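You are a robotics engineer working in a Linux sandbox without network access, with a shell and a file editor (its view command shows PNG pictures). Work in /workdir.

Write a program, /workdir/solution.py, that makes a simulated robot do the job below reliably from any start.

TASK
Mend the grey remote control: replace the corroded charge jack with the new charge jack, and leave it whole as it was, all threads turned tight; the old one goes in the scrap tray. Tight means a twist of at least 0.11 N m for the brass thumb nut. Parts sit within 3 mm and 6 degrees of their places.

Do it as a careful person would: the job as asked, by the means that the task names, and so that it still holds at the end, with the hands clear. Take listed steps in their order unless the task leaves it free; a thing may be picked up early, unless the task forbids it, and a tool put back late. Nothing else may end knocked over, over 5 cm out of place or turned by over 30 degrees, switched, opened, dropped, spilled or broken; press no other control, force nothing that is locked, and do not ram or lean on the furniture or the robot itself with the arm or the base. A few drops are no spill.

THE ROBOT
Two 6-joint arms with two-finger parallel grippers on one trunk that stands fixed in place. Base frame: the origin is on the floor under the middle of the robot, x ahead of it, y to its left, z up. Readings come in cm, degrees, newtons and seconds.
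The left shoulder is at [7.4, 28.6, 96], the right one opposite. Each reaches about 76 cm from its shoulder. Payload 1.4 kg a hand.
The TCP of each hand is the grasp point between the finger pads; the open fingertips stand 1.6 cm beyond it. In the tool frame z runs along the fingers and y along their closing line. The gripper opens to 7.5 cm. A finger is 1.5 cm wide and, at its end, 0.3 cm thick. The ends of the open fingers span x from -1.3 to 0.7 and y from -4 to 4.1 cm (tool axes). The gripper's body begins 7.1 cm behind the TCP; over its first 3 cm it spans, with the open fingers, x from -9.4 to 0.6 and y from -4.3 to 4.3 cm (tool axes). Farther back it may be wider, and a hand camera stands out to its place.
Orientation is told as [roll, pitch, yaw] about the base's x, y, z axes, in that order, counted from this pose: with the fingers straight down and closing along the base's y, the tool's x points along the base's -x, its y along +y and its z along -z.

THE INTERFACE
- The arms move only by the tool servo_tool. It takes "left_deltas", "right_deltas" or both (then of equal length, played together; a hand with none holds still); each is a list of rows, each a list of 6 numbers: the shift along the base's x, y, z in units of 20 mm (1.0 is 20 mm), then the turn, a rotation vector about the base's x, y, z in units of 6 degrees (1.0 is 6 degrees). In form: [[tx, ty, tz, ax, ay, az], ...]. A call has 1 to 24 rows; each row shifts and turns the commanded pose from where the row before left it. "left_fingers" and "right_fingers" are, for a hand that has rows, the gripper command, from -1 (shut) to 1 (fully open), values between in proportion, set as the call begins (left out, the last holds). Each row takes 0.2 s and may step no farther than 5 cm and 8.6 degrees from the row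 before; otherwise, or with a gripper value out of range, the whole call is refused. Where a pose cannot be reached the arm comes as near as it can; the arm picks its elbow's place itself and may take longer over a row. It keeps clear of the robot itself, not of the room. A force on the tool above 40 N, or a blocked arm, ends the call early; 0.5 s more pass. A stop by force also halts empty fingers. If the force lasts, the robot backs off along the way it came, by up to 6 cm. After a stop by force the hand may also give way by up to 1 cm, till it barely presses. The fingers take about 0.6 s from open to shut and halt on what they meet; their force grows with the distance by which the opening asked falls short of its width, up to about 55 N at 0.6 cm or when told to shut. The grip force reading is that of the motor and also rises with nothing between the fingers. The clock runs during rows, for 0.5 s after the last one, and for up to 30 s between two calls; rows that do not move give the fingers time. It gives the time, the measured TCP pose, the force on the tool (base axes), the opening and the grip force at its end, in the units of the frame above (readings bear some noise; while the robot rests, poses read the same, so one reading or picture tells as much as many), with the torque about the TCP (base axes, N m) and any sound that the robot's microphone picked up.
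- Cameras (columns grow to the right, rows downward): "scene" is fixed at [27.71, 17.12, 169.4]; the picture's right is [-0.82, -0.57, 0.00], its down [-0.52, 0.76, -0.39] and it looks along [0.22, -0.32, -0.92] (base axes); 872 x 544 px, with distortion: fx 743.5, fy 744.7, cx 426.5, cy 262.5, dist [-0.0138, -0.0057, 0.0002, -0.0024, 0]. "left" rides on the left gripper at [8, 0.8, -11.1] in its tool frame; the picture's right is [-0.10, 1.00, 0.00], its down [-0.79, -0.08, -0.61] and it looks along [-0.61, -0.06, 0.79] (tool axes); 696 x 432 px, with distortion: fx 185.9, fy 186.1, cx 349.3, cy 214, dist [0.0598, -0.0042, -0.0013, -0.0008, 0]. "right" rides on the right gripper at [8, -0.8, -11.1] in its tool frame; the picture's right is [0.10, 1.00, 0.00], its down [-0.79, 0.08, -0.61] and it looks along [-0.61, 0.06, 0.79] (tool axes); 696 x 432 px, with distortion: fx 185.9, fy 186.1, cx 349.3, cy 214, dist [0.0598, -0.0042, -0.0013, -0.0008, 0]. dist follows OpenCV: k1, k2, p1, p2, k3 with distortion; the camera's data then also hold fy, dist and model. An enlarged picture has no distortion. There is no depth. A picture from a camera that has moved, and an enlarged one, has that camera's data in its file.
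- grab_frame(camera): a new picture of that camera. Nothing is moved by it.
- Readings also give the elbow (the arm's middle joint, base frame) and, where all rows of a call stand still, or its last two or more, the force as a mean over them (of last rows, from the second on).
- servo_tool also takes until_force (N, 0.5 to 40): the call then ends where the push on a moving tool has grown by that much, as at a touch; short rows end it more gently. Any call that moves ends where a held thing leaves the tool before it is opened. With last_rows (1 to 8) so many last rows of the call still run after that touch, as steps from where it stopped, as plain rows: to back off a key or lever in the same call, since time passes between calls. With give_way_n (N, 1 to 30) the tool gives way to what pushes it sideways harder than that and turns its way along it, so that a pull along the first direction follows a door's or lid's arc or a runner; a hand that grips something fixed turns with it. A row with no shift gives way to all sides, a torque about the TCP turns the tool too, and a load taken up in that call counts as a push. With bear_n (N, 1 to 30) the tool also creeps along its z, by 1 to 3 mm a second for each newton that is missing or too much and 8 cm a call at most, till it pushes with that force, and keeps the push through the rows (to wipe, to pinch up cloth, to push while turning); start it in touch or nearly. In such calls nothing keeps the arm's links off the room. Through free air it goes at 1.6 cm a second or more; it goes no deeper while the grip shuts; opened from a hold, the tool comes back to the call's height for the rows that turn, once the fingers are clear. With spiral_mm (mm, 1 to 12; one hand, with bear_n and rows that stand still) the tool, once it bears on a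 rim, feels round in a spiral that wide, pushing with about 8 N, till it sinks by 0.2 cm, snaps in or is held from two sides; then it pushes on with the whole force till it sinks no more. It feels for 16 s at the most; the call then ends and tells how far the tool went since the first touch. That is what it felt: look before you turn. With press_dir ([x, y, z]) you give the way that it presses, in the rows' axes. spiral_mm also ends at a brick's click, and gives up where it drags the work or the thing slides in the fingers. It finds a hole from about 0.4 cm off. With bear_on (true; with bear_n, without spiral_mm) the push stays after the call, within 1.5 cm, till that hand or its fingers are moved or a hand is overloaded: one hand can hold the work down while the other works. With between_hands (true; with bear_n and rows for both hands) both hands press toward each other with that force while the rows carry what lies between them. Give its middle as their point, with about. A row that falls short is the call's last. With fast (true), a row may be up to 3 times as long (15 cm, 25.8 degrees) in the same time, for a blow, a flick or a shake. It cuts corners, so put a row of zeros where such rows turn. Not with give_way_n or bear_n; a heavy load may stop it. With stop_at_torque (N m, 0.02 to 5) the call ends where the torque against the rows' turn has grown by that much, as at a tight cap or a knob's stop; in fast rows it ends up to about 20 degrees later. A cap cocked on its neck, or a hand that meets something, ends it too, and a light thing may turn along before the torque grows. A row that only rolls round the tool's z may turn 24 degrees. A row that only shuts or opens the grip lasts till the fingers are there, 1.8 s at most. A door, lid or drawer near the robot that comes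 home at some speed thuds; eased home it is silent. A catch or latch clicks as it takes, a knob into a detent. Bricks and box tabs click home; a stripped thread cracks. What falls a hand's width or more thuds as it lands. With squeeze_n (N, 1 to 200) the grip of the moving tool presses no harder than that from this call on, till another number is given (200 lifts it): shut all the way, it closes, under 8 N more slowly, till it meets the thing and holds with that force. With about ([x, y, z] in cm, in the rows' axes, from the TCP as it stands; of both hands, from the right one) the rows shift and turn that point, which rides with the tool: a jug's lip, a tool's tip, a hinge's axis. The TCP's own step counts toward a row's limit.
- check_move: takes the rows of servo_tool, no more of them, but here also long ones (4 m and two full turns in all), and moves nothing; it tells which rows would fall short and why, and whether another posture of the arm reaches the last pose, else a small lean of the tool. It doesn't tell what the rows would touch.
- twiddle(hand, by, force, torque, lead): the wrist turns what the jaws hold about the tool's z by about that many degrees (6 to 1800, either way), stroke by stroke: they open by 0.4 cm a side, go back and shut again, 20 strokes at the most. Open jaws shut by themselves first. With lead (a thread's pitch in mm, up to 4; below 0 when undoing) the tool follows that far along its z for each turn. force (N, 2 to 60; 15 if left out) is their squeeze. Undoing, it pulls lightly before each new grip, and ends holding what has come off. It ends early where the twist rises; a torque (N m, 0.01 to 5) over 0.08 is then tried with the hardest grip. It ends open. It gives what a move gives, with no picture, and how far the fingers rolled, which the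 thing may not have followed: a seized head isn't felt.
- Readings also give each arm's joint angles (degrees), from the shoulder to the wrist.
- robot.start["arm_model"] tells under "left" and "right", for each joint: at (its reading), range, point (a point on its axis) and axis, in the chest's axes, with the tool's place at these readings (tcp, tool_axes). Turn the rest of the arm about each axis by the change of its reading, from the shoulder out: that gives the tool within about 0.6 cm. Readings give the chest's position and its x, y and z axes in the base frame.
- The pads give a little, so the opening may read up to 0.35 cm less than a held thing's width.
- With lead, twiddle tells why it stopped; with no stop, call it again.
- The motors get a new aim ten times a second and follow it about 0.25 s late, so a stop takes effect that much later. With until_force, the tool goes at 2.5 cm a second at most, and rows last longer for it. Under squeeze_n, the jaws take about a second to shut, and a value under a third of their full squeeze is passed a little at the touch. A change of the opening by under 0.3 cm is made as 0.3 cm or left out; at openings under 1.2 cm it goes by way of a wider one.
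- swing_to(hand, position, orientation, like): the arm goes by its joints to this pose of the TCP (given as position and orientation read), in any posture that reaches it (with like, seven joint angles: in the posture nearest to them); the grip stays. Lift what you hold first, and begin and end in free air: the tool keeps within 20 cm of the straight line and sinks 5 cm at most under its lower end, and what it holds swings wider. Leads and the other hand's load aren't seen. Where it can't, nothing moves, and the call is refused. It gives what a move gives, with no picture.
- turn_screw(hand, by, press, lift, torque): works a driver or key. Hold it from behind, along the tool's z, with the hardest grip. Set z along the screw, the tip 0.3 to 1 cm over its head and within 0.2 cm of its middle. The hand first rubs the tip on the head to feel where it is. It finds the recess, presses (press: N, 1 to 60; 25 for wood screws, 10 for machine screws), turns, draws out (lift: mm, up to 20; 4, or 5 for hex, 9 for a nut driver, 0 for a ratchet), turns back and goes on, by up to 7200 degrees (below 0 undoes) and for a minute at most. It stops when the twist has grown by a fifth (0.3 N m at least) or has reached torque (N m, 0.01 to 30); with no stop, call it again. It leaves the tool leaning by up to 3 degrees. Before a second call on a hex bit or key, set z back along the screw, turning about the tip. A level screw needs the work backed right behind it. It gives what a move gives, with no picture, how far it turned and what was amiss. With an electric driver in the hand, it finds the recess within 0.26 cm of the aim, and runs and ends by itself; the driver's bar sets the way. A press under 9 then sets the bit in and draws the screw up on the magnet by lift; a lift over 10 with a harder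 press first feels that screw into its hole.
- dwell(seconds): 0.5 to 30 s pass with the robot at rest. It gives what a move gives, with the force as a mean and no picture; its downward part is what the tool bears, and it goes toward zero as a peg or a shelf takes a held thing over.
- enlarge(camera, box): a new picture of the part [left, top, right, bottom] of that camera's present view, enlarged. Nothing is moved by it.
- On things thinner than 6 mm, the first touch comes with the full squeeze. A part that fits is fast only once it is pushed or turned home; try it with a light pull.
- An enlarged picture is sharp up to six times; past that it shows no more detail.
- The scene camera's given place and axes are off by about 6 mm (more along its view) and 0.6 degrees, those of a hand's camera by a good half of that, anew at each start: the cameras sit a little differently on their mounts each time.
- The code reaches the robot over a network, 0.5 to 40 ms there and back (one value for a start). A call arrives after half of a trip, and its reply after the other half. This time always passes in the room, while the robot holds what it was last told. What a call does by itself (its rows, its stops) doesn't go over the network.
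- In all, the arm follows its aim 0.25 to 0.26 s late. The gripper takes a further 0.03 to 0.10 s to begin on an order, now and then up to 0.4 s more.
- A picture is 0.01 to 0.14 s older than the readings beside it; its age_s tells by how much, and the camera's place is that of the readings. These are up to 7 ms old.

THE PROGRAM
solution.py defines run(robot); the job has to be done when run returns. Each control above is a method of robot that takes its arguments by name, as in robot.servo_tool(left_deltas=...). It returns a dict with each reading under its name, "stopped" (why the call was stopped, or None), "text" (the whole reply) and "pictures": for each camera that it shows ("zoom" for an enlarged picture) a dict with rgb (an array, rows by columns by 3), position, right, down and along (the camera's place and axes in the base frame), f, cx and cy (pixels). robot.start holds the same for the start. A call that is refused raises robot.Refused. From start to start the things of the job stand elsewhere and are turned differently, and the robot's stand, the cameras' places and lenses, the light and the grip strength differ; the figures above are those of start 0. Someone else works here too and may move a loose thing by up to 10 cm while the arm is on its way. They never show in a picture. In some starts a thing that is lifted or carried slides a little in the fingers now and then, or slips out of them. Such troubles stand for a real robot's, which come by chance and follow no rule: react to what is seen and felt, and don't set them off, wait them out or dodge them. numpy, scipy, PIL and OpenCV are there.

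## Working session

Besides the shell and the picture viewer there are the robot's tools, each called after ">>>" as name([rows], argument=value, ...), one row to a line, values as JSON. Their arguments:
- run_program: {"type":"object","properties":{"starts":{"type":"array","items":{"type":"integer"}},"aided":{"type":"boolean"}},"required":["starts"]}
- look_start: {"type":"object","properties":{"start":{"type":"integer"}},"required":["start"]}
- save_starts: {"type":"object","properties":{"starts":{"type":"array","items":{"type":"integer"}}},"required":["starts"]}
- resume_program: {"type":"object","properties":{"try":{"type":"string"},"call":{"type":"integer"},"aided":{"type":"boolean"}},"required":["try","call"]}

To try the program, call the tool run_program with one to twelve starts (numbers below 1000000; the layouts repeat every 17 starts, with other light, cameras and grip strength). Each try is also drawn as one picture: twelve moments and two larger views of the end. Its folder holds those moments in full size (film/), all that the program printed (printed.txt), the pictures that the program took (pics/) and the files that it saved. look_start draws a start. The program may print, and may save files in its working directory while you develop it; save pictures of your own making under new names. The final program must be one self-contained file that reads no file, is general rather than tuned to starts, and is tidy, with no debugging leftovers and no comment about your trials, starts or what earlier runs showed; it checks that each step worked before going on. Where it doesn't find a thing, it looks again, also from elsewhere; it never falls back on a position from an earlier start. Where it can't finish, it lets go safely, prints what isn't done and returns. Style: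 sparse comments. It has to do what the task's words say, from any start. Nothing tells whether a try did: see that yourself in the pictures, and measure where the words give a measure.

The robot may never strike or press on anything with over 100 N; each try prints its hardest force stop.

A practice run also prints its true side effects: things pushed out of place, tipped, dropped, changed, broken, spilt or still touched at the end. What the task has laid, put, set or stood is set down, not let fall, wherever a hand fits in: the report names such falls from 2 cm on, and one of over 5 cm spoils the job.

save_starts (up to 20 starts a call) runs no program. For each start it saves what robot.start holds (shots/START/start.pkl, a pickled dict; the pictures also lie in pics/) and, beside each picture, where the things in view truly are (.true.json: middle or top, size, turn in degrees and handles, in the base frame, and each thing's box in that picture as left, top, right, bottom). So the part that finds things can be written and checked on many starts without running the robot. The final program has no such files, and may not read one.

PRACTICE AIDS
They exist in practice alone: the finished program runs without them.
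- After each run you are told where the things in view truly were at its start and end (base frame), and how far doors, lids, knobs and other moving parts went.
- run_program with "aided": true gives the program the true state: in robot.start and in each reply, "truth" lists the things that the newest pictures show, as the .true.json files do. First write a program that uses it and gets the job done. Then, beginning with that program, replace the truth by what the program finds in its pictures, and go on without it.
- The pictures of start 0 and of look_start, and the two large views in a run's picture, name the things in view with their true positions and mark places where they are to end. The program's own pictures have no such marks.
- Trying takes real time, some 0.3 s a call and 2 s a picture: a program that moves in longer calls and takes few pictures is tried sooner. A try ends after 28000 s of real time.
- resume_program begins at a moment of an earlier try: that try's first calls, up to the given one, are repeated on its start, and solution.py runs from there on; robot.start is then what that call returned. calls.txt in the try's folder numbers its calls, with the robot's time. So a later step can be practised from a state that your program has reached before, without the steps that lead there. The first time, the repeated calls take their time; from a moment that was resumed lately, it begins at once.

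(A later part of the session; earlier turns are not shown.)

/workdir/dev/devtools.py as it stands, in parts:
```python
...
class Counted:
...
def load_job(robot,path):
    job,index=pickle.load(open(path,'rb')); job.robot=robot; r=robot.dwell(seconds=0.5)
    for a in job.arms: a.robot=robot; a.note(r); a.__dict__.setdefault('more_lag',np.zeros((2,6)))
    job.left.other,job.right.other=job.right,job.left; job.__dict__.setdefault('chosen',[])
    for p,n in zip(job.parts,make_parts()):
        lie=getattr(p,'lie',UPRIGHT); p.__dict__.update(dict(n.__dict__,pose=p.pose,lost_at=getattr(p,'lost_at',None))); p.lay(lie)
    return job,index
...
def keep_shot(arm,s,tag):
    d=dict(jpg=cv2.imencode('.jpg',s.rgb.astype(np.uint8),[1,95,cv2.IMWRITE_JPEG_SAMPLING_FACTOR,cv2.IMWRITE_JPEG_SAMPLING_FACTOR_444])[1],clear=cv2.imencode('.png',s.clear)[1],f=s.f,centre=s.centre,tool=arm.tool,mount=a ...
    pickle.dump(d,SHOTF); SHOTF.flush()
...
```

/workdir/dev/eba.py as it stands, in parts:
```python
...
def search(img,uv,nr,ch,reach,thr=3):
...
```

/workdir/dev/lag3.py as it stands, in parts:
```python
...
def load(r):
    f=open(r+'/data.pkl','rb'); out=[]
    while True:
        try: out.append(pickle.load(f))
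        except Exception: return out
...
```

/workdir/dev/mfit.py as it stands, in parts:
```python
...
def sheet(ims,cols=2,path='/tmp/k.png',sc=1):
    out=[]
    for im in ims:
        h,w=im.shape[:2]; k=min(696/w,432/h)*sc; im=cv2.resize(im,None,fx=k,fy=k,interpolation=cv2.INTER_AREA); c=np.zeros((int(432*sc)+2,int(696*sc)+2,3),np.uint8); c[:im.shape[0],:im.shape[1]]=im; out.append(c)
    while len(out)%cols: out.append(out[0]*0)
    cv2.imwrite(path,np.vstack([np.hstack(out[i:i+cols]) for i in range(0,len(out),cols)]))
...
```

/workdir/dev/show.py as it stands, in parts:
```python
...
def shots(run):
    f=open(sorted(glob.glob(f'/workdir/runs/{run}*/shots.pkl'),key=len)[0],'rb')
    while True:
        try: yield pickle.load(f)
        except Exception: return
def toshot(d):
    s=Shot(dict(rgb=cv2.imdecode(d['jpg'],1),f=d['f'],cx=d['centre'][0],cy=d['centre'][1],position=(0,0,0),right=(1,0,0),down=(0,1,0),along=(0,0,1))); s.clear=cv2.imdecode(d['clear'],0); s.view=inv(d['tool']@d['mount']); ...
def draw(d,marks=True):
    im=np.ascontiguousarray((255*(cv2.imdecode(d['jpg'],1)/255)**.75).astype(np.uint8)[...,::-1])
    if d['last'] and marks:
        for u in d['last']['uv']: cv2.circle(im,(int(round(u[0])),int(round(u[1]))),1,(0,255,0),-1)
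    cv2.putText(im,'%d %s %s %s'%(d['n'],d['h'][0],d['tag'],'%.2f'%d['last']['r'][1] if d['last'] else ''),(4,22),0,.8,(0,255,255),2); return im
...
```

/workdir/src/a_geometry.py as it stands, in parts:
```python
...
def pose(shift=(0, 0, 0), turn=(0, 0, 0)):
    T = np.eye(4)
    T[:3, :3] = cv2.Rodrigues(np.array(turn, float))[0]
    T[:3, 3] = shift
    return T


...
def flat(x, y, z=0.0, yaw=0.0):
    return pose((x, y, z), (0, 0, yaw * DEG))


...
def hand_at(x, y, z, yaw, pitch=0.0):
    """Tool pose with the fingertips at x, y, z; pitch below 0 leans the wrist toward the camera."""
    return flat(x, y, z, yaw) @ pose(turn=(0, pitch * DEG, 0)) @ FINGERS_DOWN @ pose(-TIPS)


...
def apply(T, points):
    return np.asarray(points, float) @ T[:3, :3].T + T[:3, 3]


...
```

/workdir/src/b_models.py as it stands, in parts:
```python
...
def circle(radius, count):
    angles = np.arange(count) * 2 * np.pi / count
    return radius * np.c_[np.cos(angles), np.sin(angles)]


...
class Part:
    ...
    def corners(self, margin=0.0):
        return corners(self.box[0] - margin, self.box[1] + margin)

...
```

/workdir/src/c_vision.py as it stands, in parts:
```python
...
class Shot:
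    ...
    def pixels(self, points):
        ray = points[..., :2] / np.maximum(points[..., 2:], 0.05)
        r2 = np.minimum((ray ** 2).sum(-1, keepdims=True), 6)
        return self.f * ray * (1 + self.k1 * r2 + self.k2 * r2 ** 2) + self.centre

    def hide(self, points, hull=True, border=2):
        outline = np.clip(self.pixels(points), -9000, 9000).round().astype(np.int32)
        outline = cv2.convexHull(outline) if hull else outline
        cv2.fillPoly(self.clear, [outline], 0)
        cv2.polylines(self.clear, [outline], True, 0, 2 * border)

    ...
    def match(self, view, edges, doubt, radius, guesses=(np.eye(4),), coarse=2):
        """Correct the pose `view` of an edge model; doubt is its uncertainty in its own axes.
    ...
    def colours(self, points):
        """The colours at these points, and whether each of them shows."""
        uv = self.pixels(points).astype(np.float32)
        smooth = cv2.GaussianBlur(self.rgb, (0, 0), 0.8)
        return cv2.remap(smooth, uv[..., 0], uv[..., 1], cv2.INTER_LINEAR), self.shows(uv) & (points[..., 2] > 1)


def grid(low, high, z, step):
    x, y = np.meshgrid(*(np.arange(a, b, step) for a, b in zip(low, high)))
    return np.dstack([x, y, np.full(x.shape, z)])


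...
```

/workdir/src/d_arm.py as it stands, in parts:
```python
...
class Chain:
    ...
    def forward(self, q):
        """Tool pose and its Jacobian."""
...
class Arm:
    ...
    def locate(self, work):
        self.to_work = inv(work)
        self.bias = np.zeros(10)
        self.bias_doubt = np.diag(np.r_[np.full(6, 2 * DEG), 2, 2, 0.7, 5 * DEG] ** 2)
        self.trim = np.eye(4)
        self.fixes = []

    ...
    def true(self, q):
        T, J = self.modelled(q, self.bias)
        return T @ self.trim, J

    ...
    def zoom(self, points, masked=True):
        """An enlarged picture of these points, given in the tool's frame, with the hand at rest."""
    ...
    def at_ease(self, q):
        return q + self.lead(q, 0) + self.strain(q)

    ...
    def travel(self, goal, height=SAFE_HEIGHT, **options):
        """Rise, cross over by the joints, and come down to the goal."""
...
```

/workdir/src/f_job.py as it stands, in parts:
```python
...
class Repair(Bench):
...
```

View /tmp/k.png

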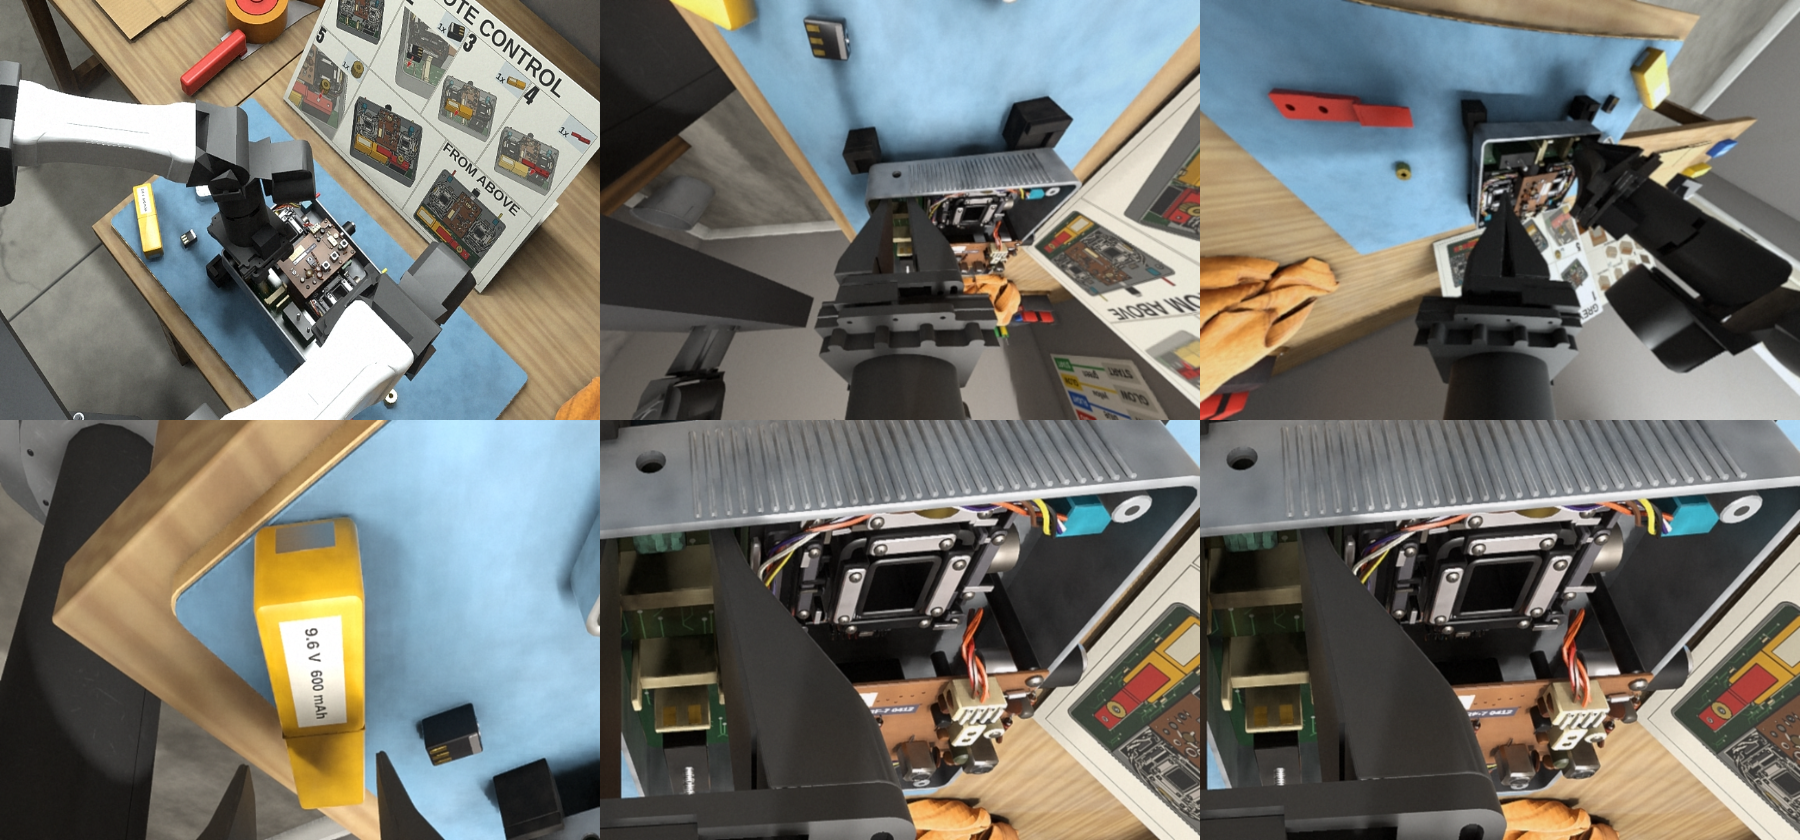

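```bash
cd /workdir && cat > solution.py <<'EOF'
import numpy as np
from scipy.spatial.transform import Rotation as R
def run(robot):
    s=robot.start
    def show(s): print(s['clock'],*[s[k] for k in ('left_position','left_orientation','left_ft_force','left_joint angles','right_position','right_orientation','right_ft_force')],s['stopped'])
    show(s)
    r=robot.enlarge(camera='scene',box=[220,60,720,460])
    for t in r.get('truth') or []:
        if any(w in t['name'] for w in ('remote','board')): print(t['name'],t.get('centre'),t.get('yaw'),t.get('tilt'))
    show(robot.dwell(seconds=2)); s=robot.dwell(seconds=3); show(s)
    d=np.array([46,-19.3,89.1])-s['right_position']
    w=(R.from_euler('xyz',[26,-16,0],degrees=True)*R.from_euler('xyz',s['right_orientation'],degrees=True).inv()).as_rotvec(degrees=True)
    for i in range(6):
        show(robot.servo_tool(right_deltas=[list(np.r_[d/2,w/6]/18)]*3,right_fingers=-1))
EOF
```

```text
(no output)
```

>>> resume_program(try="050_start204", call=230, aided=true)

```text
start 204: the program ran to its end; ended at 390 s after 9 calls; force stops 0; side effects: mend old jack is still touched; picture: runs/052_start204/film.png
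truly, at the start (base frame, cm): yellow battery pack middle [46.9, -7.0, 81.5], turned -90.0 degrees; red pack clamp middle [46.9, -13.3, 82.4], turned -90.0 degrees; new charge jack middle [43.1, 4.7, 75.9], turned 171.0 degrees; brass thumb nut middle [46.9, -15.4, 83.2], turned -90.0 degrees; scrap tray top [53.6, 10.2, 75.6], turned 58.0 degrees; scrap tray middle [53.6, 10.2, 76.1], turned 58.0 degrees; grey remote control middle [52.9, -11.2, 79.4], turned -90.0 degrees; repair board middle [52.5, -13.2, 76.2], turned -90.0 degrees
truly, at the end (base frame, cm): yellow battery pack middle [40.4, 10.7, 76.6], turned -120.0 degrees; red pack clamp middle [43.2, -32.3, 76.1], turned -90.0 degrees; new charge jack middle [43.1, 4.7, 75.9], turned 171.0 degrees; brass thumb nut middle [50.9, -30.2, 75.9], turned 51.0 degrees; corroded charge jack middle [46.9, -3.0, 79.2], turned -90.0 degrees; scrap tray top [53.6, 10.2, 75.6], turned 58.0 degrees; grey remote control middle [52.9, -11.1, 79.4], turned -90.0 degrees; repair board middle [52.5, -13.2, 76.2], turned -90.0 degrees; scrap tray middle [53.6, 10.2, 76.1], turned 58.0 degrees; repair leaflet middle [79.4, -8.0, 87.3], turned -88.0 degrees; red tape gun middle [72.3, 25.9, 76.9], turned 2.0 degrees
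truly, parts that move: brown carton right bottom flap turns from 90 (shut) to 0 (open) degrees: -0 at the start, -0 to -0 on the way, -0 at the end; brown carton back bottom flap turns from 90 (shut) to 0 (open) degrees: 0 at the start, 0 to 0 on the way, 0 at the end; brown carton front bottom flap turns from 90 (shut) to 0 (open) degrees: 0 at the start, 0 to 0 on the way, 0 at the end; brown carton right wall turns from 90 (shut) to 0 (open) degrees: 2 at the start, 2 to 2 on the way, 2 at the end; brown carton back wall turns from 90 (shut) to 0 (open) degrees: 178 at the start, 178 to 178 on the way, 178 at the end; brown carton left bottom flap turns from 90 (shut) to 0 (open) degrees: 0 at the start, 0 to 0 on the way, 0 at the end
376.9 [47.02, -4.09, 81.63] [3.1, -16.4, -95.9] [-1.3, 0.8, -0.5] [39.9, 63.6, 0.0, 44.1, 60.4, 78.3, -54.4] [26.32, -35.58, 96.47] [-3.8, -16.4, 19.2] [-0.1, -0.2, 0.7] None
grey remote control [52.9, -11.1, 79.4] -90.0 0
repair board [52.5, -13.2, 76.2] -90.0 0
379.4 [47.02, -4.09, 81.63] [3.1, -16.4, -95.9] [-0.1, 1.0, -0.4] [39.9, 63.6, 0.0, 44.1, 60.4, 78.3, -54.4] [26.32, -35.58, 96.47] [-3.8, -16.4, 19.2] [0.5, -0.2, 0.2] None
382.9 [47.02, -4.09, 81.64] [3.1, -16.4, -95.9] [0.6, 0.8, 0.5] [39.9, 63.6, 0.0, 44.1, 60.4, 78.3, -54.4] [26.32, -35.58, 96.47] [-3.8, -16.4, 19.2] [0.4, -0.7, -0.2] None
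384.0 [47.02, -4.09, 81.64] [3.1, -16.4, -95.9] [-1.1, 1.4, -0.2] [39.9, 63.6, 0.0, 44.1, 60.4, 78.3, -54.4] [28.43, -33.24, 94.9] [0.5, -15.0, 16.8] [-2.9, -0.7, -2.3] None
385.1 [47.02, -4.09, 81.64] [3.1, -16.3, -95.9] [-2.5, 0.0, 0.2] [39.9, 63.6, 0.0, 44.1, 60.4, 78.3, -54.4] [31.79, -30.71, 93.81] [5.1, -15.4, 13.6] [-3.7, -1.2, -0.6] None
386.2 [47.02, -4.09, 81.64] [3.1, -16.3, -95.9] [-1.6, -0.4, -0.6] [39.9, 63.6, 0.0, 44.1, 60.4, 78.3, -54.4] [35.05, -28.08, 92.63] [9.8, -15.9, 10.4] [-4.4, -0.5, -1.4] None
387.3 [47.02, -4.09, 81.64] [3.1, -16.3, -95.9] [-1.4, -0.6, -0.5] [39.9, 63.6, 0.0, 44.1, 60.4, 78.3, -54.4] [38.35, -25.53, 91.45] [14.7, -15.9, 7.1] [-3.8, -0.4, -1.1] None
388.4 [47.02, -4.09, 81.64] [3.1, -16.3, -95.9] [-2.4, -0.3, -0.1] [39.9, 63.6, 0.0, 44.1, 60.4, 78.3, -54.4] [41.73, -22.8, 90.34] [19.6, -15.9, 4.0] [-4.6, -1.2, -0.6] None
389.6 [47.03, -4.09, 81.64] [3.1, -16.3, -95.9] [-0.5, 0.5, 0.9] [39.9, 63.6, 0.0, 44.1, 60.4, 78.3, -54.4] [45.09, -20.02, 89.27] [24.3, -15.4, 0.8] [-4.9, -1.0, -0.9] None
```

```bash
cd /workdir && python - <<'EOF'
import json,numpy as np
for n in (210,212,216,219,300,302,304):
    d=json.load(open(f'runs/050_start204/pics/{n}_zoom.json')); print(n,{k:d[k] for k in d if k in('position','along','camera')})
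EOF
cat > solution.py <<'EOF'
import numpy as np
from scipy.spatial.transform import Rotation as R
def run(robot):
    s=robot.start
    def show(s): print(*[s[k] for k in ('left_position','left_ft_force','right_position','right_orientation','right_ft_force')],s['stopped'])
    d=np.array([46,-19.3,89.1])-s['right_position']
    w=(R.from_euler('xyz',[26,-16,0],degrees=True)*R.from_euler('xyz',s['right_orientation'],degrees=True).inv()).as_rotvec(degrees=True)
    show(robot.servo_tool(right_deltas=[list(np.r_[d/2,w/6]/9)]*9,right_fingers=-1))
    for i in range(7):
        r=robot.servo_tool(right_deltas=[[0.15,0.25,-0.05,0,0,0]]*2); show(r)
        if r['stopped']: break
EOF
```

```text
210 {'position': [48.24, 5.49, 91.68], 'along': [-0.1034, -0.9051, -0.4125]}
212 {'position': [48.2, 5.51, 89.89], 'along': [-0.1012, -0.9056, -0.4118]}
216 {'position': [36.28, -23.66, 95.93], 'along': [0.793, 0.3855, -0.4716]}
219 {'position': [35.9, -19.5, 93.37], 'along': [0.7979, 0.3829, -0.4655]}
300 {'position': [36.12, -23.58, 95.82], 'along': [0.7963, 0.3814, -0.4693]}
302 {'position': [34.58, -19.41, 93.25], 'along': [0.8112, 0.387, -0.4385]}
304 {'position': [34.58, -19.62, 93.6], 'along': [0.8159, 0.3796, -0.4363]}
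```

>>> resume_program(try="050_start204", call=230)

```text
start 204: the program ran to its end; ended at 386 s after 8 calls; force stops 0; side effects: mend old jack is still touched; picture: runs/053_start204/film.png
truly, at the start (base frame, cm): yellow battery pack middle [46.9, -7.0, 81.5], turned -90.0 degrees; red pack clamp middle [46.9, -13.3, 82.4], turned -90.0 degrees; new charge jack middle [43.1, 4.7, 75.9], turned 171.0 degrees; brass thumb nut middle [46.9, -15.4, 83.2], turned -90.0 degrees; scrap tray top [53.6, 10.2, 75.6], turned 58.0 degrees; scrap tray middle [53.6, 10.2, 76.1], turned 58.0 degrees; grey remote control middle [52.9, -11.2, 79.4], turned -90.0 degrees; repair board middle [52.5, -13.2, 76.2], turned -90.0 degrees
truly, at the end (base frame, cm): yellow battery pack middle [40.4, 10.7, 76.6], turned -120.0 degrees; red pack clamp middle [43.2, -32.3, 76.1], turned -90.0 degrees; new charge jack middle [43.1, 4.7, 75.9], turned 171.0 degrees; brass thumb nut middle [50.9, -30.2, 75.9], turned 51.0 degrees; corroded charge jack middle [46.8, -3.0, 79.2], turned -90.0 degrees; grey remote control middle [52.9, -11.1, 79.4], turned -90.0 degrees; repair board middle [52.5, -13.2, 76.2], turned -90.0 degrees; scrap tray middle [53.6, 10.2, 76.1], turned 58.0 degrees; repair leaflet middle [79.4, -8.0, 87.3], turned -88.0 degrees; red tape gun middle [72.3, 25.9, 76.9], turned 2.0 degrees
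[47.01, -4.09, 81.63] [-0.7, 0.3, -0.4] [45.12, -20.18, 89.08] [23.9, -15.6, 0.9] [-3.7, -0.4, 0.2] None
[47.01, -4.09, 81.63] [-0.4, 0.5, -0.7] [45.93, -18.99, 89.15] [24.8, -15.7, 0.3] [-4.4, -0.9, 0.0] None
[47.01, -4.09, 81.63] [-1.7, 0.0, 0.6] [46.66, -17.87, 89.04] [25.1, -15.9, 0.5] [-5.0, -1.5, 0.7] None
[47.02, -4.09, 81.63] [-1.3, -0.2, 0.1] [47.26, -16.84, 88.9] [25.5, -15.9, 0.5] [-4.1, -2.1, -0.1] None
[47.02, -4.09, 81.63] [-1.7, 0.8, -0.1] [47.81, -15.67, 88.74] [25.9, -15.9, 0.5] [-5.3, -1.8, -0.8] None
[47.02, -4.09, 81.64] [-1.0, 0.4, -0.7] [48.55, -14.59, 88.62] [26.3, -16.1, 0.6] [-4.6, -1.3, 0.2] None
[47.02, -4.09, 81.64] [-1.1, 0.7, -0.8] [49.29, -13.56, 88.55] [26.6, -16.5, 0.5] [-4.7, -1.4, -0.3] None
[47.02, -4.09, 81.64] [-2.0, -0.2, 0.6] [50.15, -12.55, 88.43] [26.7, -17.1, 0.5] [-6.0, -1.8, -1.2] None
```

```bash
cd /workdir && cat dev/lib.py; cat > solution.py <<'EOF'
import sys; sys.path.insert(0,'/workdir/dev')
from lib import *
import pickle
def run(robot):
    robot=Counted(robot)
    st=pickle.load(open('/workdir/shots/100/start.pkl','rb'))
    s=robot.start
    print('arm_model' in s, list(s.get('pictures',{})))
    s['pictures']={n:robot.grab_frame(camera=n)['pictures'][n] for n in ('left','right')}
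    s.setdefault('arm_model',st['arm_model']); s.setdefault('chest position',st['chest position'])
    job=Repair(robot); arm=job.right
    arm.locate(flat(46.9,-15.4,75.2)); arm.command=arm.chain.forward(arm.at_ease(arm.q))[0]; arm.anchor=lambda:None
    press=pose((0.4, 1.6, 6.3), (27 * DEG, 0, 0)) @ hand_at(0, 0, 0, 0, -16)
    try: arm.travel(pose((0, -4, 6.5)) @ press, opening=0)
    except Trouble as e: print(e)
    r=arm.reply; print(*[r[k] for k in ('clock','left_position','left_ft_force','right_position','right_orientation','right_ft_force')])
EOF
```

```text
import glob
for _f in sorted(glob.glob('/workdir/src/*.py'))+['/workdir/dev/devtools.py']:
    exec(compile(open(_f).read(),_f,'exec'))
```

>>> resume_program(try="050_start204", call=230)

```text
start 204: the program ran to its end; ended at 382 s after 3 calls; force stops 0; side effects: mend old jack is still touched; picture: runs/054_start204/film.png
truly, at the start (base frame, cm): yellow battery pack middle [46.9, -7.0, 81.5], turned -90.0 degrees; red pack clamp middle [46.9, -13.3, 82.4], turned -90.0 degrees; new charge jack middle [43.1, 4.7, 75.9], turned 171.0 degrees; brass thumb nut middle [46.9, -15.4, 83.2], turned -90.0 degrees; scrap tray top [53.6, 10.2, 75.6], turned 58.0 degrees; scrap tray middle [53.6, 10.2, 76.1], turned 58.0 degrees; grey remote control middle [52.9, -11.2, 79.4], turned -90.0 degrees; repair board middle [52.5, -13.2, 76.2], turned -90.0 degrees
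truly, at the end (base frame, cm): yellow battery pack middle [40.4, 10.7, 76.6], turned -120.0 degrees; red pack clamp middle [43.2, -32.3, 76.1], turned -90.0 degrees; new charge jack middle [43.1, 4.7, 75.9], turned 171.0 degrees; brass thumb nut middle [50.9, -30.2, 75.9], turned 51.0 degrees; corroded charge jack middle [46.8, -3.0, 79.2], turned -90.0 degrees; grey remote control middle [52.9, -11.1, 79.4], turned -90.0 degrees; repair board middle [52.5, -13.2, 76.2], turned -90.0 degrees; scrap tray middle [53.6, 10.2, 76.1], turned 58.0 degrees; repair leaflet middle [79.4, -8.0, 87.3], turned -88.0 degrees; red tape gun middle [72.3, 25.9, 76.9], turned 2.0 degrees
True []
381.6 [47.02, -4.09, 81.63] [0.5, 1.2, -0.4] [46.73, -18.45, 89.36] [28.0, -13.9, -7.4] [0.3, 0.1, 0.3]
```

```bash
cd /workdir && for s in 5 9; do echo == $s; cat runs/049_start$s/printed.txt | cut -c1-900; awk '/===== drop/{c++} c==1' runs/049_start$s/log.txt | grep -E "=====|TROUBLE|sight|choose|grip|STOP" | cut -c1-150 | head -24; done
```

```text
== 5
0@0 1@26 2@149 3@175 4@221 drop@261 [265 the new jack has moved] [348 the new jack was not found] [422 no hand has room there] [424 no hand has room there] GAVE UP 5@424 [424 no hand has room there] [426 no hand has room there] [428 no hand has room there] [430 no hand has room there] GAVE UP T(-2.30 2.57 -0.05 y-54 t0) drop@430 6@451 [514 the left arm stopped: stopped in row 7 (left hand): the held thing lef] T(0.00 8.27 4.90 y-0 t1) drop@560 7@580 [611 the right arm stopped: right hand out of reach, approached as far as t] [614 a place is out of the right arm's reach] [617 a place is out of the right arm's reach] [620 a place is out of the right arm's reach] GAVE UP T(-4.47 -21.24 -0.00 y19 t0) drop@620 [621 a place is out of the right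 arm's reach] [624 a place is out of the right arm's reach] [627 a place is out of the right arm's reach] [630 a place is out of the right arm's reach] G
===== drop 261
261 l choose 3.67 0.94 [-6.44 11.53 2.16 -0.20 -37.64 34.17]
265 l sight new jack [-5.10 12.53 1.71 -0.40 -0.05 -50.36] 0.00 0.00 T(-2.30 2.57 0.00 y-54 t0) (0, 0) -0.00
TROUBLE the new jack has moved
292 l sight new jack [17.45 -13.62 -1.82 0.10 1.16 -49.38] 0.00 0.03  T(-2.30 2.57 0.00 y-54 t0) (0, 0) -0.00
292 l sight new jack [17.82 -16.38 -0.02 -0.02 -0.01 47.22] 0.00 0.07  T(-2.30 2.57 -0.05 y-54 t0) (0, 90) -4.00
292 l sight new jack [17.81 -16.29 -0.05 0.00 -0.02 -137.90] 0.00 0.09  T(-2.30 2.57 -0.05 y-54 t0) (0, -90) -4.00
292 l sight new jack [17.98 -16.47 -0.01 -0.00 0.00 132.83] 0.75 0.16  T(-2.30 2.57 -0.40 y-54 t0) (90, 0) 2.00
292 l sight new jack [17.62 -16.12 0.31 -0.10 -0.38 -119.74] 0.00 0.11 T(-2.30 2.57 -0.40 y-54 t0) (-90, 0) -4.00
306 r sight new jack [1.34 32.02 -1.30 0.00 -0.04 0.04] 0.05 1.00  T(-2.30 2.57 0.00 y-54 t0) (0, 0) -68.00
306 r sight new jack [1.37 32.42 -1.24 -0.00 -0.03 -1.50] 0.18 1.00  T(-2.30 2.57 -0.05 y-54 t0) (0, 90) -22.00
306 r sight new jack [1.41 33.03 -1.19 0.01 -0.09 -0.92] 0.17 1.00  T(-2.30 2.57 -0.05 y-54 t0) (0, -90) -54.00
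306 r sight new jack [1.48 33.07 -1.16 -0.03 -0.07 1.77] 0.17 1.00  T(-2.30 2.57 -0.40 y-54 t0) (90, 0) -54.00
306 r sight new jack [1.80 32.55 -1.22 0.00 -0.00 7.65] 0.07 1.00 T(-2.30 2.57 -0.40 y-54 t0) (-90, 0) -28.00
317 r sight new jack [-6.29 28.46 -1.71 0.03 0.01 -0.42] 0.16 1.00  T(-2.30 2.57 0.00 y-54 t0) (0, 0) -52.00
317 r sight new jack [-6.37 28.01 -1.77 -0.00 0.00 -0.42] 0.14 1.00  T(-2.30 2.57 -0.05 y-54 t0) (0, 90) -24.00
317 r sight new jack [-6.27 28.60 -1.71 -0.00 -0.01 6.04] 0.07 1.00  T(-2.30 2.57 -0.05 y-54 t0) (0, -90) -70.00
317 r sight new jack [-6.44 28.36 -1.73 0.15 -0.06 -0.57] 0.16 1.00  T(-2.30 2.57 -0.40 y-54 t0) (90, 0) -56.00
317 r sight new jack [-6.44 28.49 -1.75 0.04 -0.04 -1.98] 0.18 1.00 T(-2.30 2.57 -0.40 y-54 t0) (-90, 0) -22.00
318 r sight new jack [-10.46 30.83 -1.44 0.02 0.01 8.08] 0.12 1.00  T(-2.30 2.57 0.00 y-54 t0) (0, 0) -58.00
318 r sight new jack [-10.45 29.65 -1.60 0.00 0.05 14.61] 0.18 1.00  T(-2.30 2.57 -0.05 y-54 t0) (0, 90) -22.00
318 r sight new jack [-10.58 29.59 -1.59 0.00 0.00 17.78] 0.07 1.00  T(-2.30 2.57 -0.05 y-54 t0) (0, -90) -70.00
318 r sight new jack [-10.80 32.73 -1.17 -0.00 0.06 2.45] 0.09 1.00  T(-2.30 2.57 -0.40 y-54 t0) (90, 0) -66.00
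318 r sight new jack [-10.82 32.85 -1.15 -0.01 0.06 3.01] 0.14 1.00 T(-2.30 2.57 -0.40 y-54 t0) (-90, 0) -24.00
== 9
0@0 1@22 2@137 3@159 4@200 drop@251 [263 the fingers missed the new jack] [341 the new jack has moved] [413 no hand has room there] [415 no hand has room there] GAVE UP 5@415 [415 no hand has room there] [417 no hand has room there] [419 no hand has room there] [421 no hand has room there] GAVE UP T(-2.00 2.17 -0.05 y2 t0) drop@421 6@438 [519 the battery pack was not found] [596 the battery pack was not found] [675 the battery pack was not found] [754 the battery pack was not found] GAVE UP T(-2.70 23.17 1.30 y-19 t15) drop@754 7@769 T(0.00 -0.13 6.33 y-0 t0) drop@848 8@863 T(0.00 -0.03 7.30 y47 t180)
===== drop 251
251 l choose 3.67 1.10 [-5.96 11.03 2.35 -0.16 -37.92 5.53]
255 l sight new jack [-4.82 11.12 0.74 -0.15 0.08 1.68] 0.60 0.13 T(-2.00 2.17 0.00 y2 t0) (0, 0) 2.00
258 l sight new jack [-5.07 11.11 0.70 -0.11 0.08 4.47] 0.78 0.12 T(-2.00 2.17 0.00 y2 t0) (0, 0) 5.00
261 l sight new jack [-5.18 11.12 0.67 -0.16 0.07 2.01] 0.78 0.12 T(-2.00 2.17 0.00 y2 t0) (0, 0) 5.00
262 l grip 0.00 9.00 
263 l grip 3.39 0.10 
TROUBLE the fingers missed the new jack
286 l sight new jack [-5.45 -21.79 -0.56 0.03 0.01 90.79] 0.24 1.00  T(-2.00 2.17 0.00 y2 t0) (0, 0) -40.00
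286 l sight new jack [-4.93 -21.78 -0.67 -0.06 -0.00 -101.03] 0.25 1.00  T(-2.00 2.17 -0.05 y2 t0) (0, 90) -18.00
286 l sight new jack [-4.75 -26.64 0.22 -0.06 0.02 -94.37] 0.14 0.57  T(-2.00 2.17 -0.05 y2 t0) (0, -90) -35.00
286 l sight new jack [-6.06 -22.12 -0.53 0.05 0.04 90.83] 0.12 1.00  T(-2.00 2.17 -0.40 y2 t0) (90, 0) -62.00
286 l sight new jack [-6.63 -26.59 0.29 0.00 0.03 -93.49] 0.13 1.00 T(-2.00 2.17 -0.40 y2 t0) (-90, 0) -60.00
288 l sight new jack [17.22 -27.41 -2.13 -0.05 0.25 -0.28] 0.00 0.01  T(-2.00 2.17 0.00 y2 t0) (0, 0) -0.00
288 l sight new jack [17.13 -27.08 -1.95 0.03 0.00 0.30] 0.00 0.00  T(-2.00 2.17 -0.05 y2 t0) (0, 90) -4.00
288 l sight new jack [17.26 -27.51 -2.18 0.14 0.34 -1.14] 0.00 0.01  T(-2.00 2.17 -0.05 y2 t0) (0, -90) -4.00
288 l sight new jack [17.11 -26.99 -1.92 -0.03 0.04 2.06] 0.00 0.00  T(-2.00 2.17 -0.40 y2 t0) (90, 0) -4.00
288 l sight new jack [17.22 -27.42 -2.13 -0.19 0.40 -0.41] 0.00 0.00 T(-2.00 2.17 -0.40 y2 t0) (-90, 0) -4.00
289 l sight new jack [16.84 -25.68 -2.36 0.97 0.45 -0.74] 0.00 0.07  T(-2.00 2.17 0.00 y2 t0) (0, 0) -0.00
289 l sight new jack [16.77 -25.41 -2.22 0.50 -0.02 -0.34] 0.00 0.11  T(-2.00 2.17 -0.05 y2 t0) (0, 90) -4.00
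289 l sight new jack [16.85 -25.68 -2.36 0.38 0.51 -1.08] 0.00 0.08  T(-2.00 2.17 -0.05 y2 t0) (0, -90) -4.00
289 l sight new jack [16.59 -25.11 -2.17 0.00 0.17 1.61] 0.00 0.00  T(-2.00 2.17 -0.40 y2 t0) (90, 0) -4.00
289 l sight new jack [16.68 -25.50 -2.34 -0.01 0.67 -0.71] 0.00 0.00 T(-2.00 2.17 -0.40 y2 t0) (-90, 0) -4.00
300 l sight new jack [3.55 29.50 -2.62 -2.66 3.01 -0.33] 0.00 0.00  T(-2.00 2.17 0.00 y2 t0) (0, 0) -0.00
```

```bash
cd /workdir && cat > dev/moves.py <<'EOF'
import glob,re,numpy as np
for f in sorted(glob.glob('/workdir/runs/*/log.txt')):
    last={}; n=0
    for l in open(f):
        m=re.match(r'(\d+) (\w) sight (\w+ \w+) .*T\((\S+) (\S+) (\S+) y(\S+) t(\d+)\)',l)
        if ' load ' in l or 'STOP' in l: last={k:v for k,v in last.items() if k in('scrap tray',) or (k=='new jack' and n<5)}
        if l.startswith('====='):
            w=l.split()[1]; n=int(w) if w.isdigit() else 5
        if m:
            if '(0, 0)' not in l and re.search(r'\(-?\d+, -?\d+\)',l): continue
            p=np.array(m.groups()[3:7],float); k=m[3]
            if k in last and np.hypot(*(p-last[k])[:2])>1.5 and abs(p[2])<1.5 and abs(last[k][2])<1.5: print(f.split('/')[3],m[1],k,last[k],p,'%.1f'%np.hypot(*(p-last[k])[:2]))
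            last[k]=p
EOF
python dev/moves.py; ls runs/*/log.txt | wc -l; python - <<'EOF'
import json
for t in json.load(open('/workdir/shots/100/pics/000_scene.true.json')) if True else []:
    print(t) if any(w in str(t)[:60] for w in ('remote','board')) else 0
EOF
```

```text
044_start7 273 new jack [  2.3   19.27   0.   -92.  ] [ 0.   22.07  0.   -0.  ] 3.6
045_start7 276 new jack [  2.3   19.27   0.   -92.  ] [ 0.1  22.17  0.   -0.  ] 3.6
046_start2 283 new jack [ -5.6    5.27   0.   144.  ] [ -5.8   -4.53   0.   152.  ] 9.8
046_start5 255 new jack [ -5.7   11.97   0.   -56.  ] [ -5.4    3.17   0.   -52.  ] 8.8
049_start2 743 thumb nut [ 1.900e+00 -1.213e+01  1.000e-01 -1.730e+02] [ 7.200e+00 -1.143e+01  1.000e-01 -1.700e+02] 5.3
049_start5 265 new jack [ -5.7   11.97   0.   -56.  ] [ -2.3    2.57   0.   -54.  ] 10.0
049_start9 255 new jack [-5.   11.07  0.    6.  ] [-2.    2.17  0.    2.  ] 9.4
68
```

```bash
cd /workdir && cat > dev/slips.py <<'EOF'
import glob,re,sys
for f in sorted(glob.glob('/workdir/runs/*/log.txt')):
    L=open(f).read().split('\n'); step=''
    for i,l in enumerate(L):
        if l.startswith('====='): step=l[6:40]
        if ('STOP' in l and 'left the tool' in l) or ('TROUBLE' in l and 'slipped' in l):
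            nxt=[m for m in L[i:i+400] if ' sight ' in m and 'T(' in m][:1]
            print(f.split('/')[3],step,'|',l[:40],'|',[x.split()[2] for x in L[i-3:i] if len(x.split())>2],'|',re.search(r'sight (\w+ \w+)',nxt[0])[1]+re.search(r'T\(.*?\)',nxt[0])[0] if nxt else '')
EOF
python dev/slips.py; ls shots/100 shots/100/pics; python - <<'EOF'
import json,glob
d=json.load(open(glob.glob('/workdir/shots/100/pics/*scene*.true.json')[0]))
for t in (d if isinstance(d,list) else d.get('things',d)):
    if any(w in str(t) for w in ('remote','board')): print(t)
EOF
```

```text
041_start4 1 take the thumb nut off 36 | 143 r STOP stopped in row 10 (right hand | ['go', 'park', 'anchor'] | thumb nutT(-11.30 -9.73 -1.10 y91 t90)
046_start21 6 put the battery pack back 346 | 360 l STOP stopped in row 9 (left hand): | ['go', 'load', 'anchor'] | battery packT(-3.70 27.17 -0.00 y-16 t90)
046_start3 8 screw the thumb nut tight 434 | 674 r STOP stopped in row 15 (right hand | ['fix', 'nudge', 'grip'] | thumb nutT(0.00 -0.03 7.30 y84 t0)
049_start15 drop 243 | 261 r STOP stopped in row 6 (right hand) | ['load', 'choose', 'anchor'] | new jackT(-6.10 2.67 0.00 y-91 t0)
049_start18 8 699 | 743 r STOP stopped in row 14 (right hand | ['load', 'choose', 'anchor'] | thumb nutT(0.10 -24.33 0.10 y-106 t90)
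049_start2 drop 683 | 696 r STOP stopped in row 5 (right hand) | ['go', 'load', 'anchor'] | thumb nutT(8.00 -14.33 0.00 y49 t180)
049_start5 6 451 | 512 l STOP stopped in row 7 (left hand): | ['go', 'load', 'anchor'] | battery packT(-3.20 24.77 -0.00 y141 t0)
shots/100:
pics
start.pkl

shots/100/pics:
000_left.json
000_left.png
000_left.true.json
000_right.json
000_right.png
000_right.true.json
000_scene.json
000_scene.png
000_scene.true.json
{'name': 'grey remote control', 'centre': [42.9, -11.2, 79.4], 'size': [19.0, 17.4, 7.8], 'yaw': -90.0, 'tilt': 0, 'foot_top_z': [75.5, 83.3], 'box': [345, 199, 497, 355]}
{'name': 'repair board', 'centre': [42.5, -13.2, 76.2], 'size': [57.6, 30.0, 4.5], 'yaw': -90.0, 'tilt': 0, 'foot_top_z': [74.0, 78.5], 'box': [226, 111, 629, 471]}
```

```bash
cd /workdir && ls runs/049_start9/*.pkl runs/049_start5/*.pkl | tr '\n' ' '; cat > solution.py <<'EOF'
import sys; sys.path.insert(0,'/workdir/dev')
from lib import *
def run(robot):
    robot=Counted(robot,263); job,_=load_job(robot,'/workdir/runs/049_start9/job263.pkl'); arm=job.left
    print(inv(arm.to_work)[:3,3])
    for x,y,z,yaw,p in ((-7,7,9,-45,-11),(-6,4,8,-20,-25),(-6,4,4,-20,-42)):
        job.use(arm).travel(hand_at(x,y,z,yaw,p),opening=7.5); print(arm.fix())
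        keep_shot(arm,arm.zoom(apply(inv(arm.tool),corners((-4,-6,0),(0,14,6)))),'low')
EOF
```

```text
runs/049_start5/data.pkl runs/049_start5/job0.pkl runs/049_start5/job149.pkl runs/049_start5/job175.pkl runs/049_start5/job221.pkl runs/049_start5/job26.pkl runs/049_start5/job261.pkl runs/049_start5/job265.pkl runs/049_start5/job348.pkl runs/049_start5/job422.pkl runs/049_start5/job424.pkl runs/049_start5/job426.pkl runs/049_start5/job428.pkl runs/049_start5/job430.pkl runs/049_start5/job451.pkl runs/049_start5/job514.pkl runs/049_start5/job560.pkl runs/049_start5/job580.pkl runs/049_start5/job611.pkl runs/049_start5/job614.pkl runs/049_start5/job617.pkl runs/049_start5/job620.pkl runs/049_start5/job621.pkl runs/049_start5/job624.pkl runs/049_start5/job627.pkl runs/049_start5/job630.pkl runs/049_start5/job631.pkl runs/049_start5/job634.pkl runs/049_start5/job637.pkl runs/049_start5/job640.pkl runs/049_start5/shots.pkl runs/049_start9/data.pkl runs/049_start9/job0.pkl runs/049_start9/job137.pkl runs/049_start9/job159.pkl runs/049_start9/job200.pkl runs/049_start9/job22.pkl runs/049_start9/job251.pkl runs/049_start9/job263.pkl runs/049_start9/job341.pkl runs/049_start9/job413.pkl runs/049_start9/job415.pkl runs/049_start9/job417.pkl runs/049_start9/job419.pkl runs/049_start9/job421.pkl runs/049_start9/job438.pkl runs/049_start9/job519.pkl runs/049_start9/job596.pkl runs/049_start9/job675.pkl runs/049_start9/job754.pkl runs/049_start9/job769.pkl runs/049_start9/job848.pkl runs/049_start9/job863.pkl runs/049_start9/shots.pkl 
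```

>>> resume_program(try="049_start9", call=263, aided=true)

```text
start 9: the program ran to its end; ended at 469 s after 13 calls; force stops 1, the hardest at 40 N; side effects: none; picture: runs/055_start9/film.png
truly, at the start (base frame, cm): yellow battery pack middle [41.9, 8.0, 81.5], turned -90.0 degrees; red pack clamp middle [41.9, 1.7, 82.4], turned -90.0 degrees; new charge jack middle [36.9, 10.7, 75.9], turned -84.0 degrees; brass thumb nut middle [41.9, -0.4, 83.2], turned -90.0 degrees; scrap tray top [44.9, 26.5, 75.6], turned 45.0 degrees; grey remote control middle [47.9, 3.8, 79.4], turned -90.0 degrees; scrap tray middle [44.9, 26.5, 76.1], turned 45.0 degrees; repair board middle [47.5, 1.8, 76.2], turned -90.0 degrees
truly, at the end (base frame, cm): yellow battery pack middle [34.7, 23.7, 76.6], turned -89.0 degrees; red pack clamp middle [37.7, -17.5, 76.1], turned -90.0 degrees; new charge jack middle [39.8, 1.9, 75.9], turned -88.0 degrees; brass thumb nut middle [45.6, -15.6, 75.9], turned -67.0 degrees; corroded charge jack middle [44.6, 25.8, 76.3], turned -90.0 degrees; scrap tray top [44.9, 26.6, 75.6], turned 45.0 degrees; grey remote control middle [47.8, 3.9, 79.4], turned -90.0 degrees; repair board middle [47.5, 1.9, 76.2], turned -90.0 degrees; scrap tray middle [44.9, 26.6, 76.1], turned 45.0 degrees; orange t-shirt middle [65.8, -42.6, 77.7], its own corners (two of the hem, then the upper outer ends) [[67.8, -48.1, 74.3], [64.1, -42.7, 74.1], [67.5, -33.3, 74.1], [70.7, -40.5, 74.1]], the middle of its top edge [67.5, -38.7, 79.3], 17% lying open; repair leaflet middle [76.9, -0.5, 87.3], turned -87.0 degrees; blue lead middle [62.6, -59.5, 74.3]
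truly, parts that move: brown carton right bottom flap turns from 90 (shut) to 0 (open) degrees: -0 at the start, -0 to -0 on the way, -0 at the end; brown carton back bottom flap turns from 90 (shut) to 0 (open) degrees: 0 at the start, 0 to 0 on the way, 0 at the end; brown carton right wall turns from 90 (shut) to 0 (open) degrees: 2 at the start, 2 to 2 on the way, 2 at the end; brown carton back wall turns from 90 (shut) to 0 (open) degrees: 178 at the start, 178 to 178 on the way, 178 at the end; brown carton right top flap turns from 90 (shut) to 0 (open) degrees: -0 at the start, -0 to -0 on the way, -0 at the end
[41.55 -0.05 75.2 ]
True
True
False
```

```bash
cd /workdir && cat > /tmp/v.py <<'EOF'
import sys; sys.path.insert(0,'/workdir/dev')
from show import *
ims=[]
for d in shots('055_start9'):
    if d['tag']!='low': continue
    s=toshot(d); im=draw(d)
    for x,z,c in ((-2.65,6.06,(0,255,0)),(-2.65,2.3,(0,0,255)),(-2.65,1.8,(255,0,255)),(-2.65,0,(255,255,0))):
        for u in s.pixels(apply(s.view,np.linspace((x,-5,z),(x,13,z),30))): cv2.circle(im,(int(u[0]),int(u[1])),1,c,-1)
    ims.append(im)
sheet(ims,2,sc=1.0)
EOF
python /tmp/v.py
```

```text
(no output)
```

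View /tmp/k.png

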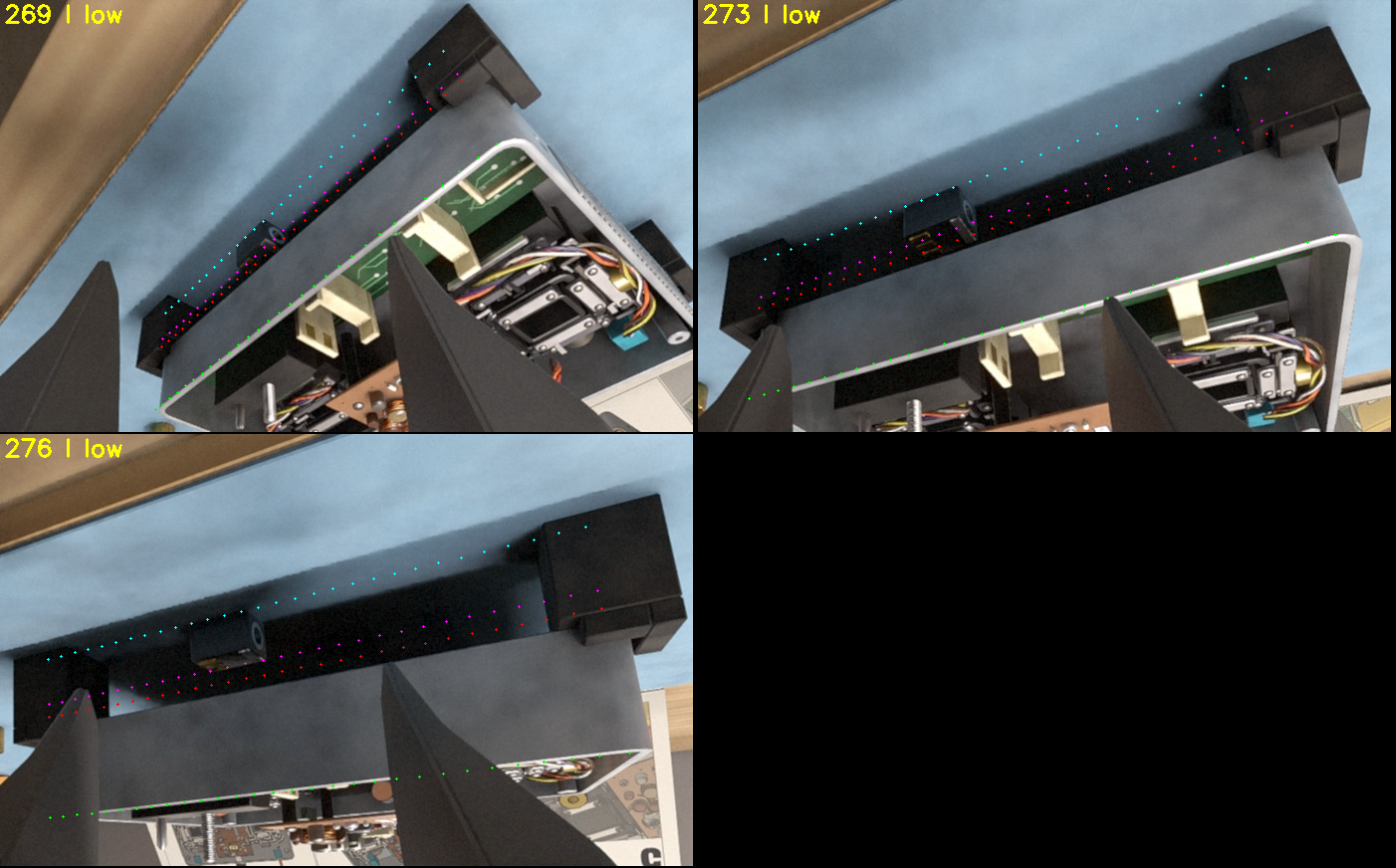

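```bash
cd /workdir && grep "sight new jack \[-[12]\.[0-9]* [123]\." runs/049_start9/log.txt runs/049_start5/log.txt | cut -c10-150 | grep -v "0.00 0.[01]" | head -24; cat > /tmp/v.py <<'EOF'
import sys; sys.path.insert(0,'/workdir/dev')
from show import *
B=[b for b in REMOTE_BOXES]; B[0]=(np.eye(4),(-2.65,-5.3,2.75),(12.8,13.65,6.1))
ims=[]
for d in shots('055_start9'):
    if d['tag']!='low': continue
    s=toshot(d)
    for _,lo,hi in B: s.hide(apply(s.view,corners(lo,hi)))
    P=grid((-4.5,-3),(0,11.4),0.6,0.15)
    rgb,shown=s.colours(apply(s.view,P))
    L=np.ma.array(np.log(rgb+8),mask=np.dstack([~shown]*3))
    r=np.linalg.norm((L-np.ma.median(L,axis=0)).filled(0),axis=-1)
    from scipy.ndimage import median_filter
    F=np.where(shown[...,None],L.data,np.ma.median(L,axis=0).filled(0))
    r2=np.linalg.norm(F-median_filter(F,(45,1,1),mode='nearest'),axis=-1)*shown
    for q in (r,r2):
        b=cv2.blur(q,(8,10)); print(b.max(),P[np.unravel_index(b.argmax(),b.shape)],np.sort(b.max(1))[len(b)*2//3])
    ims.append(cv2.resize(np.hstack([(255*(rgb/255)**.5*shown[...,None])[...,::-1],np.dstack([r*250]*3),np.dstack([r2*250]*3)]).clip(0,255).astype(np.uint8),None,fx=4,fy=4))
cv2.imwrite('/tmp/k.png',np.hstack(ims))
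EOF
python /tmp/v.py
```

```text
1.2837913 [-2.4   2.25  0.6 ] 0.4626808
1.06482 [-2.4   2.25  0.6 ] 0.25435898
2.1838145 [-2.7 -1.8  0.6] 1.2722226
0.9370894 [-1.35  3.    0.6 ] 0.435359
1.7963644 [-3.6   2.85  0.6 ] 1.4029133
1.134718 [-1.05  2.7   0.6 ] 0.47111437
```

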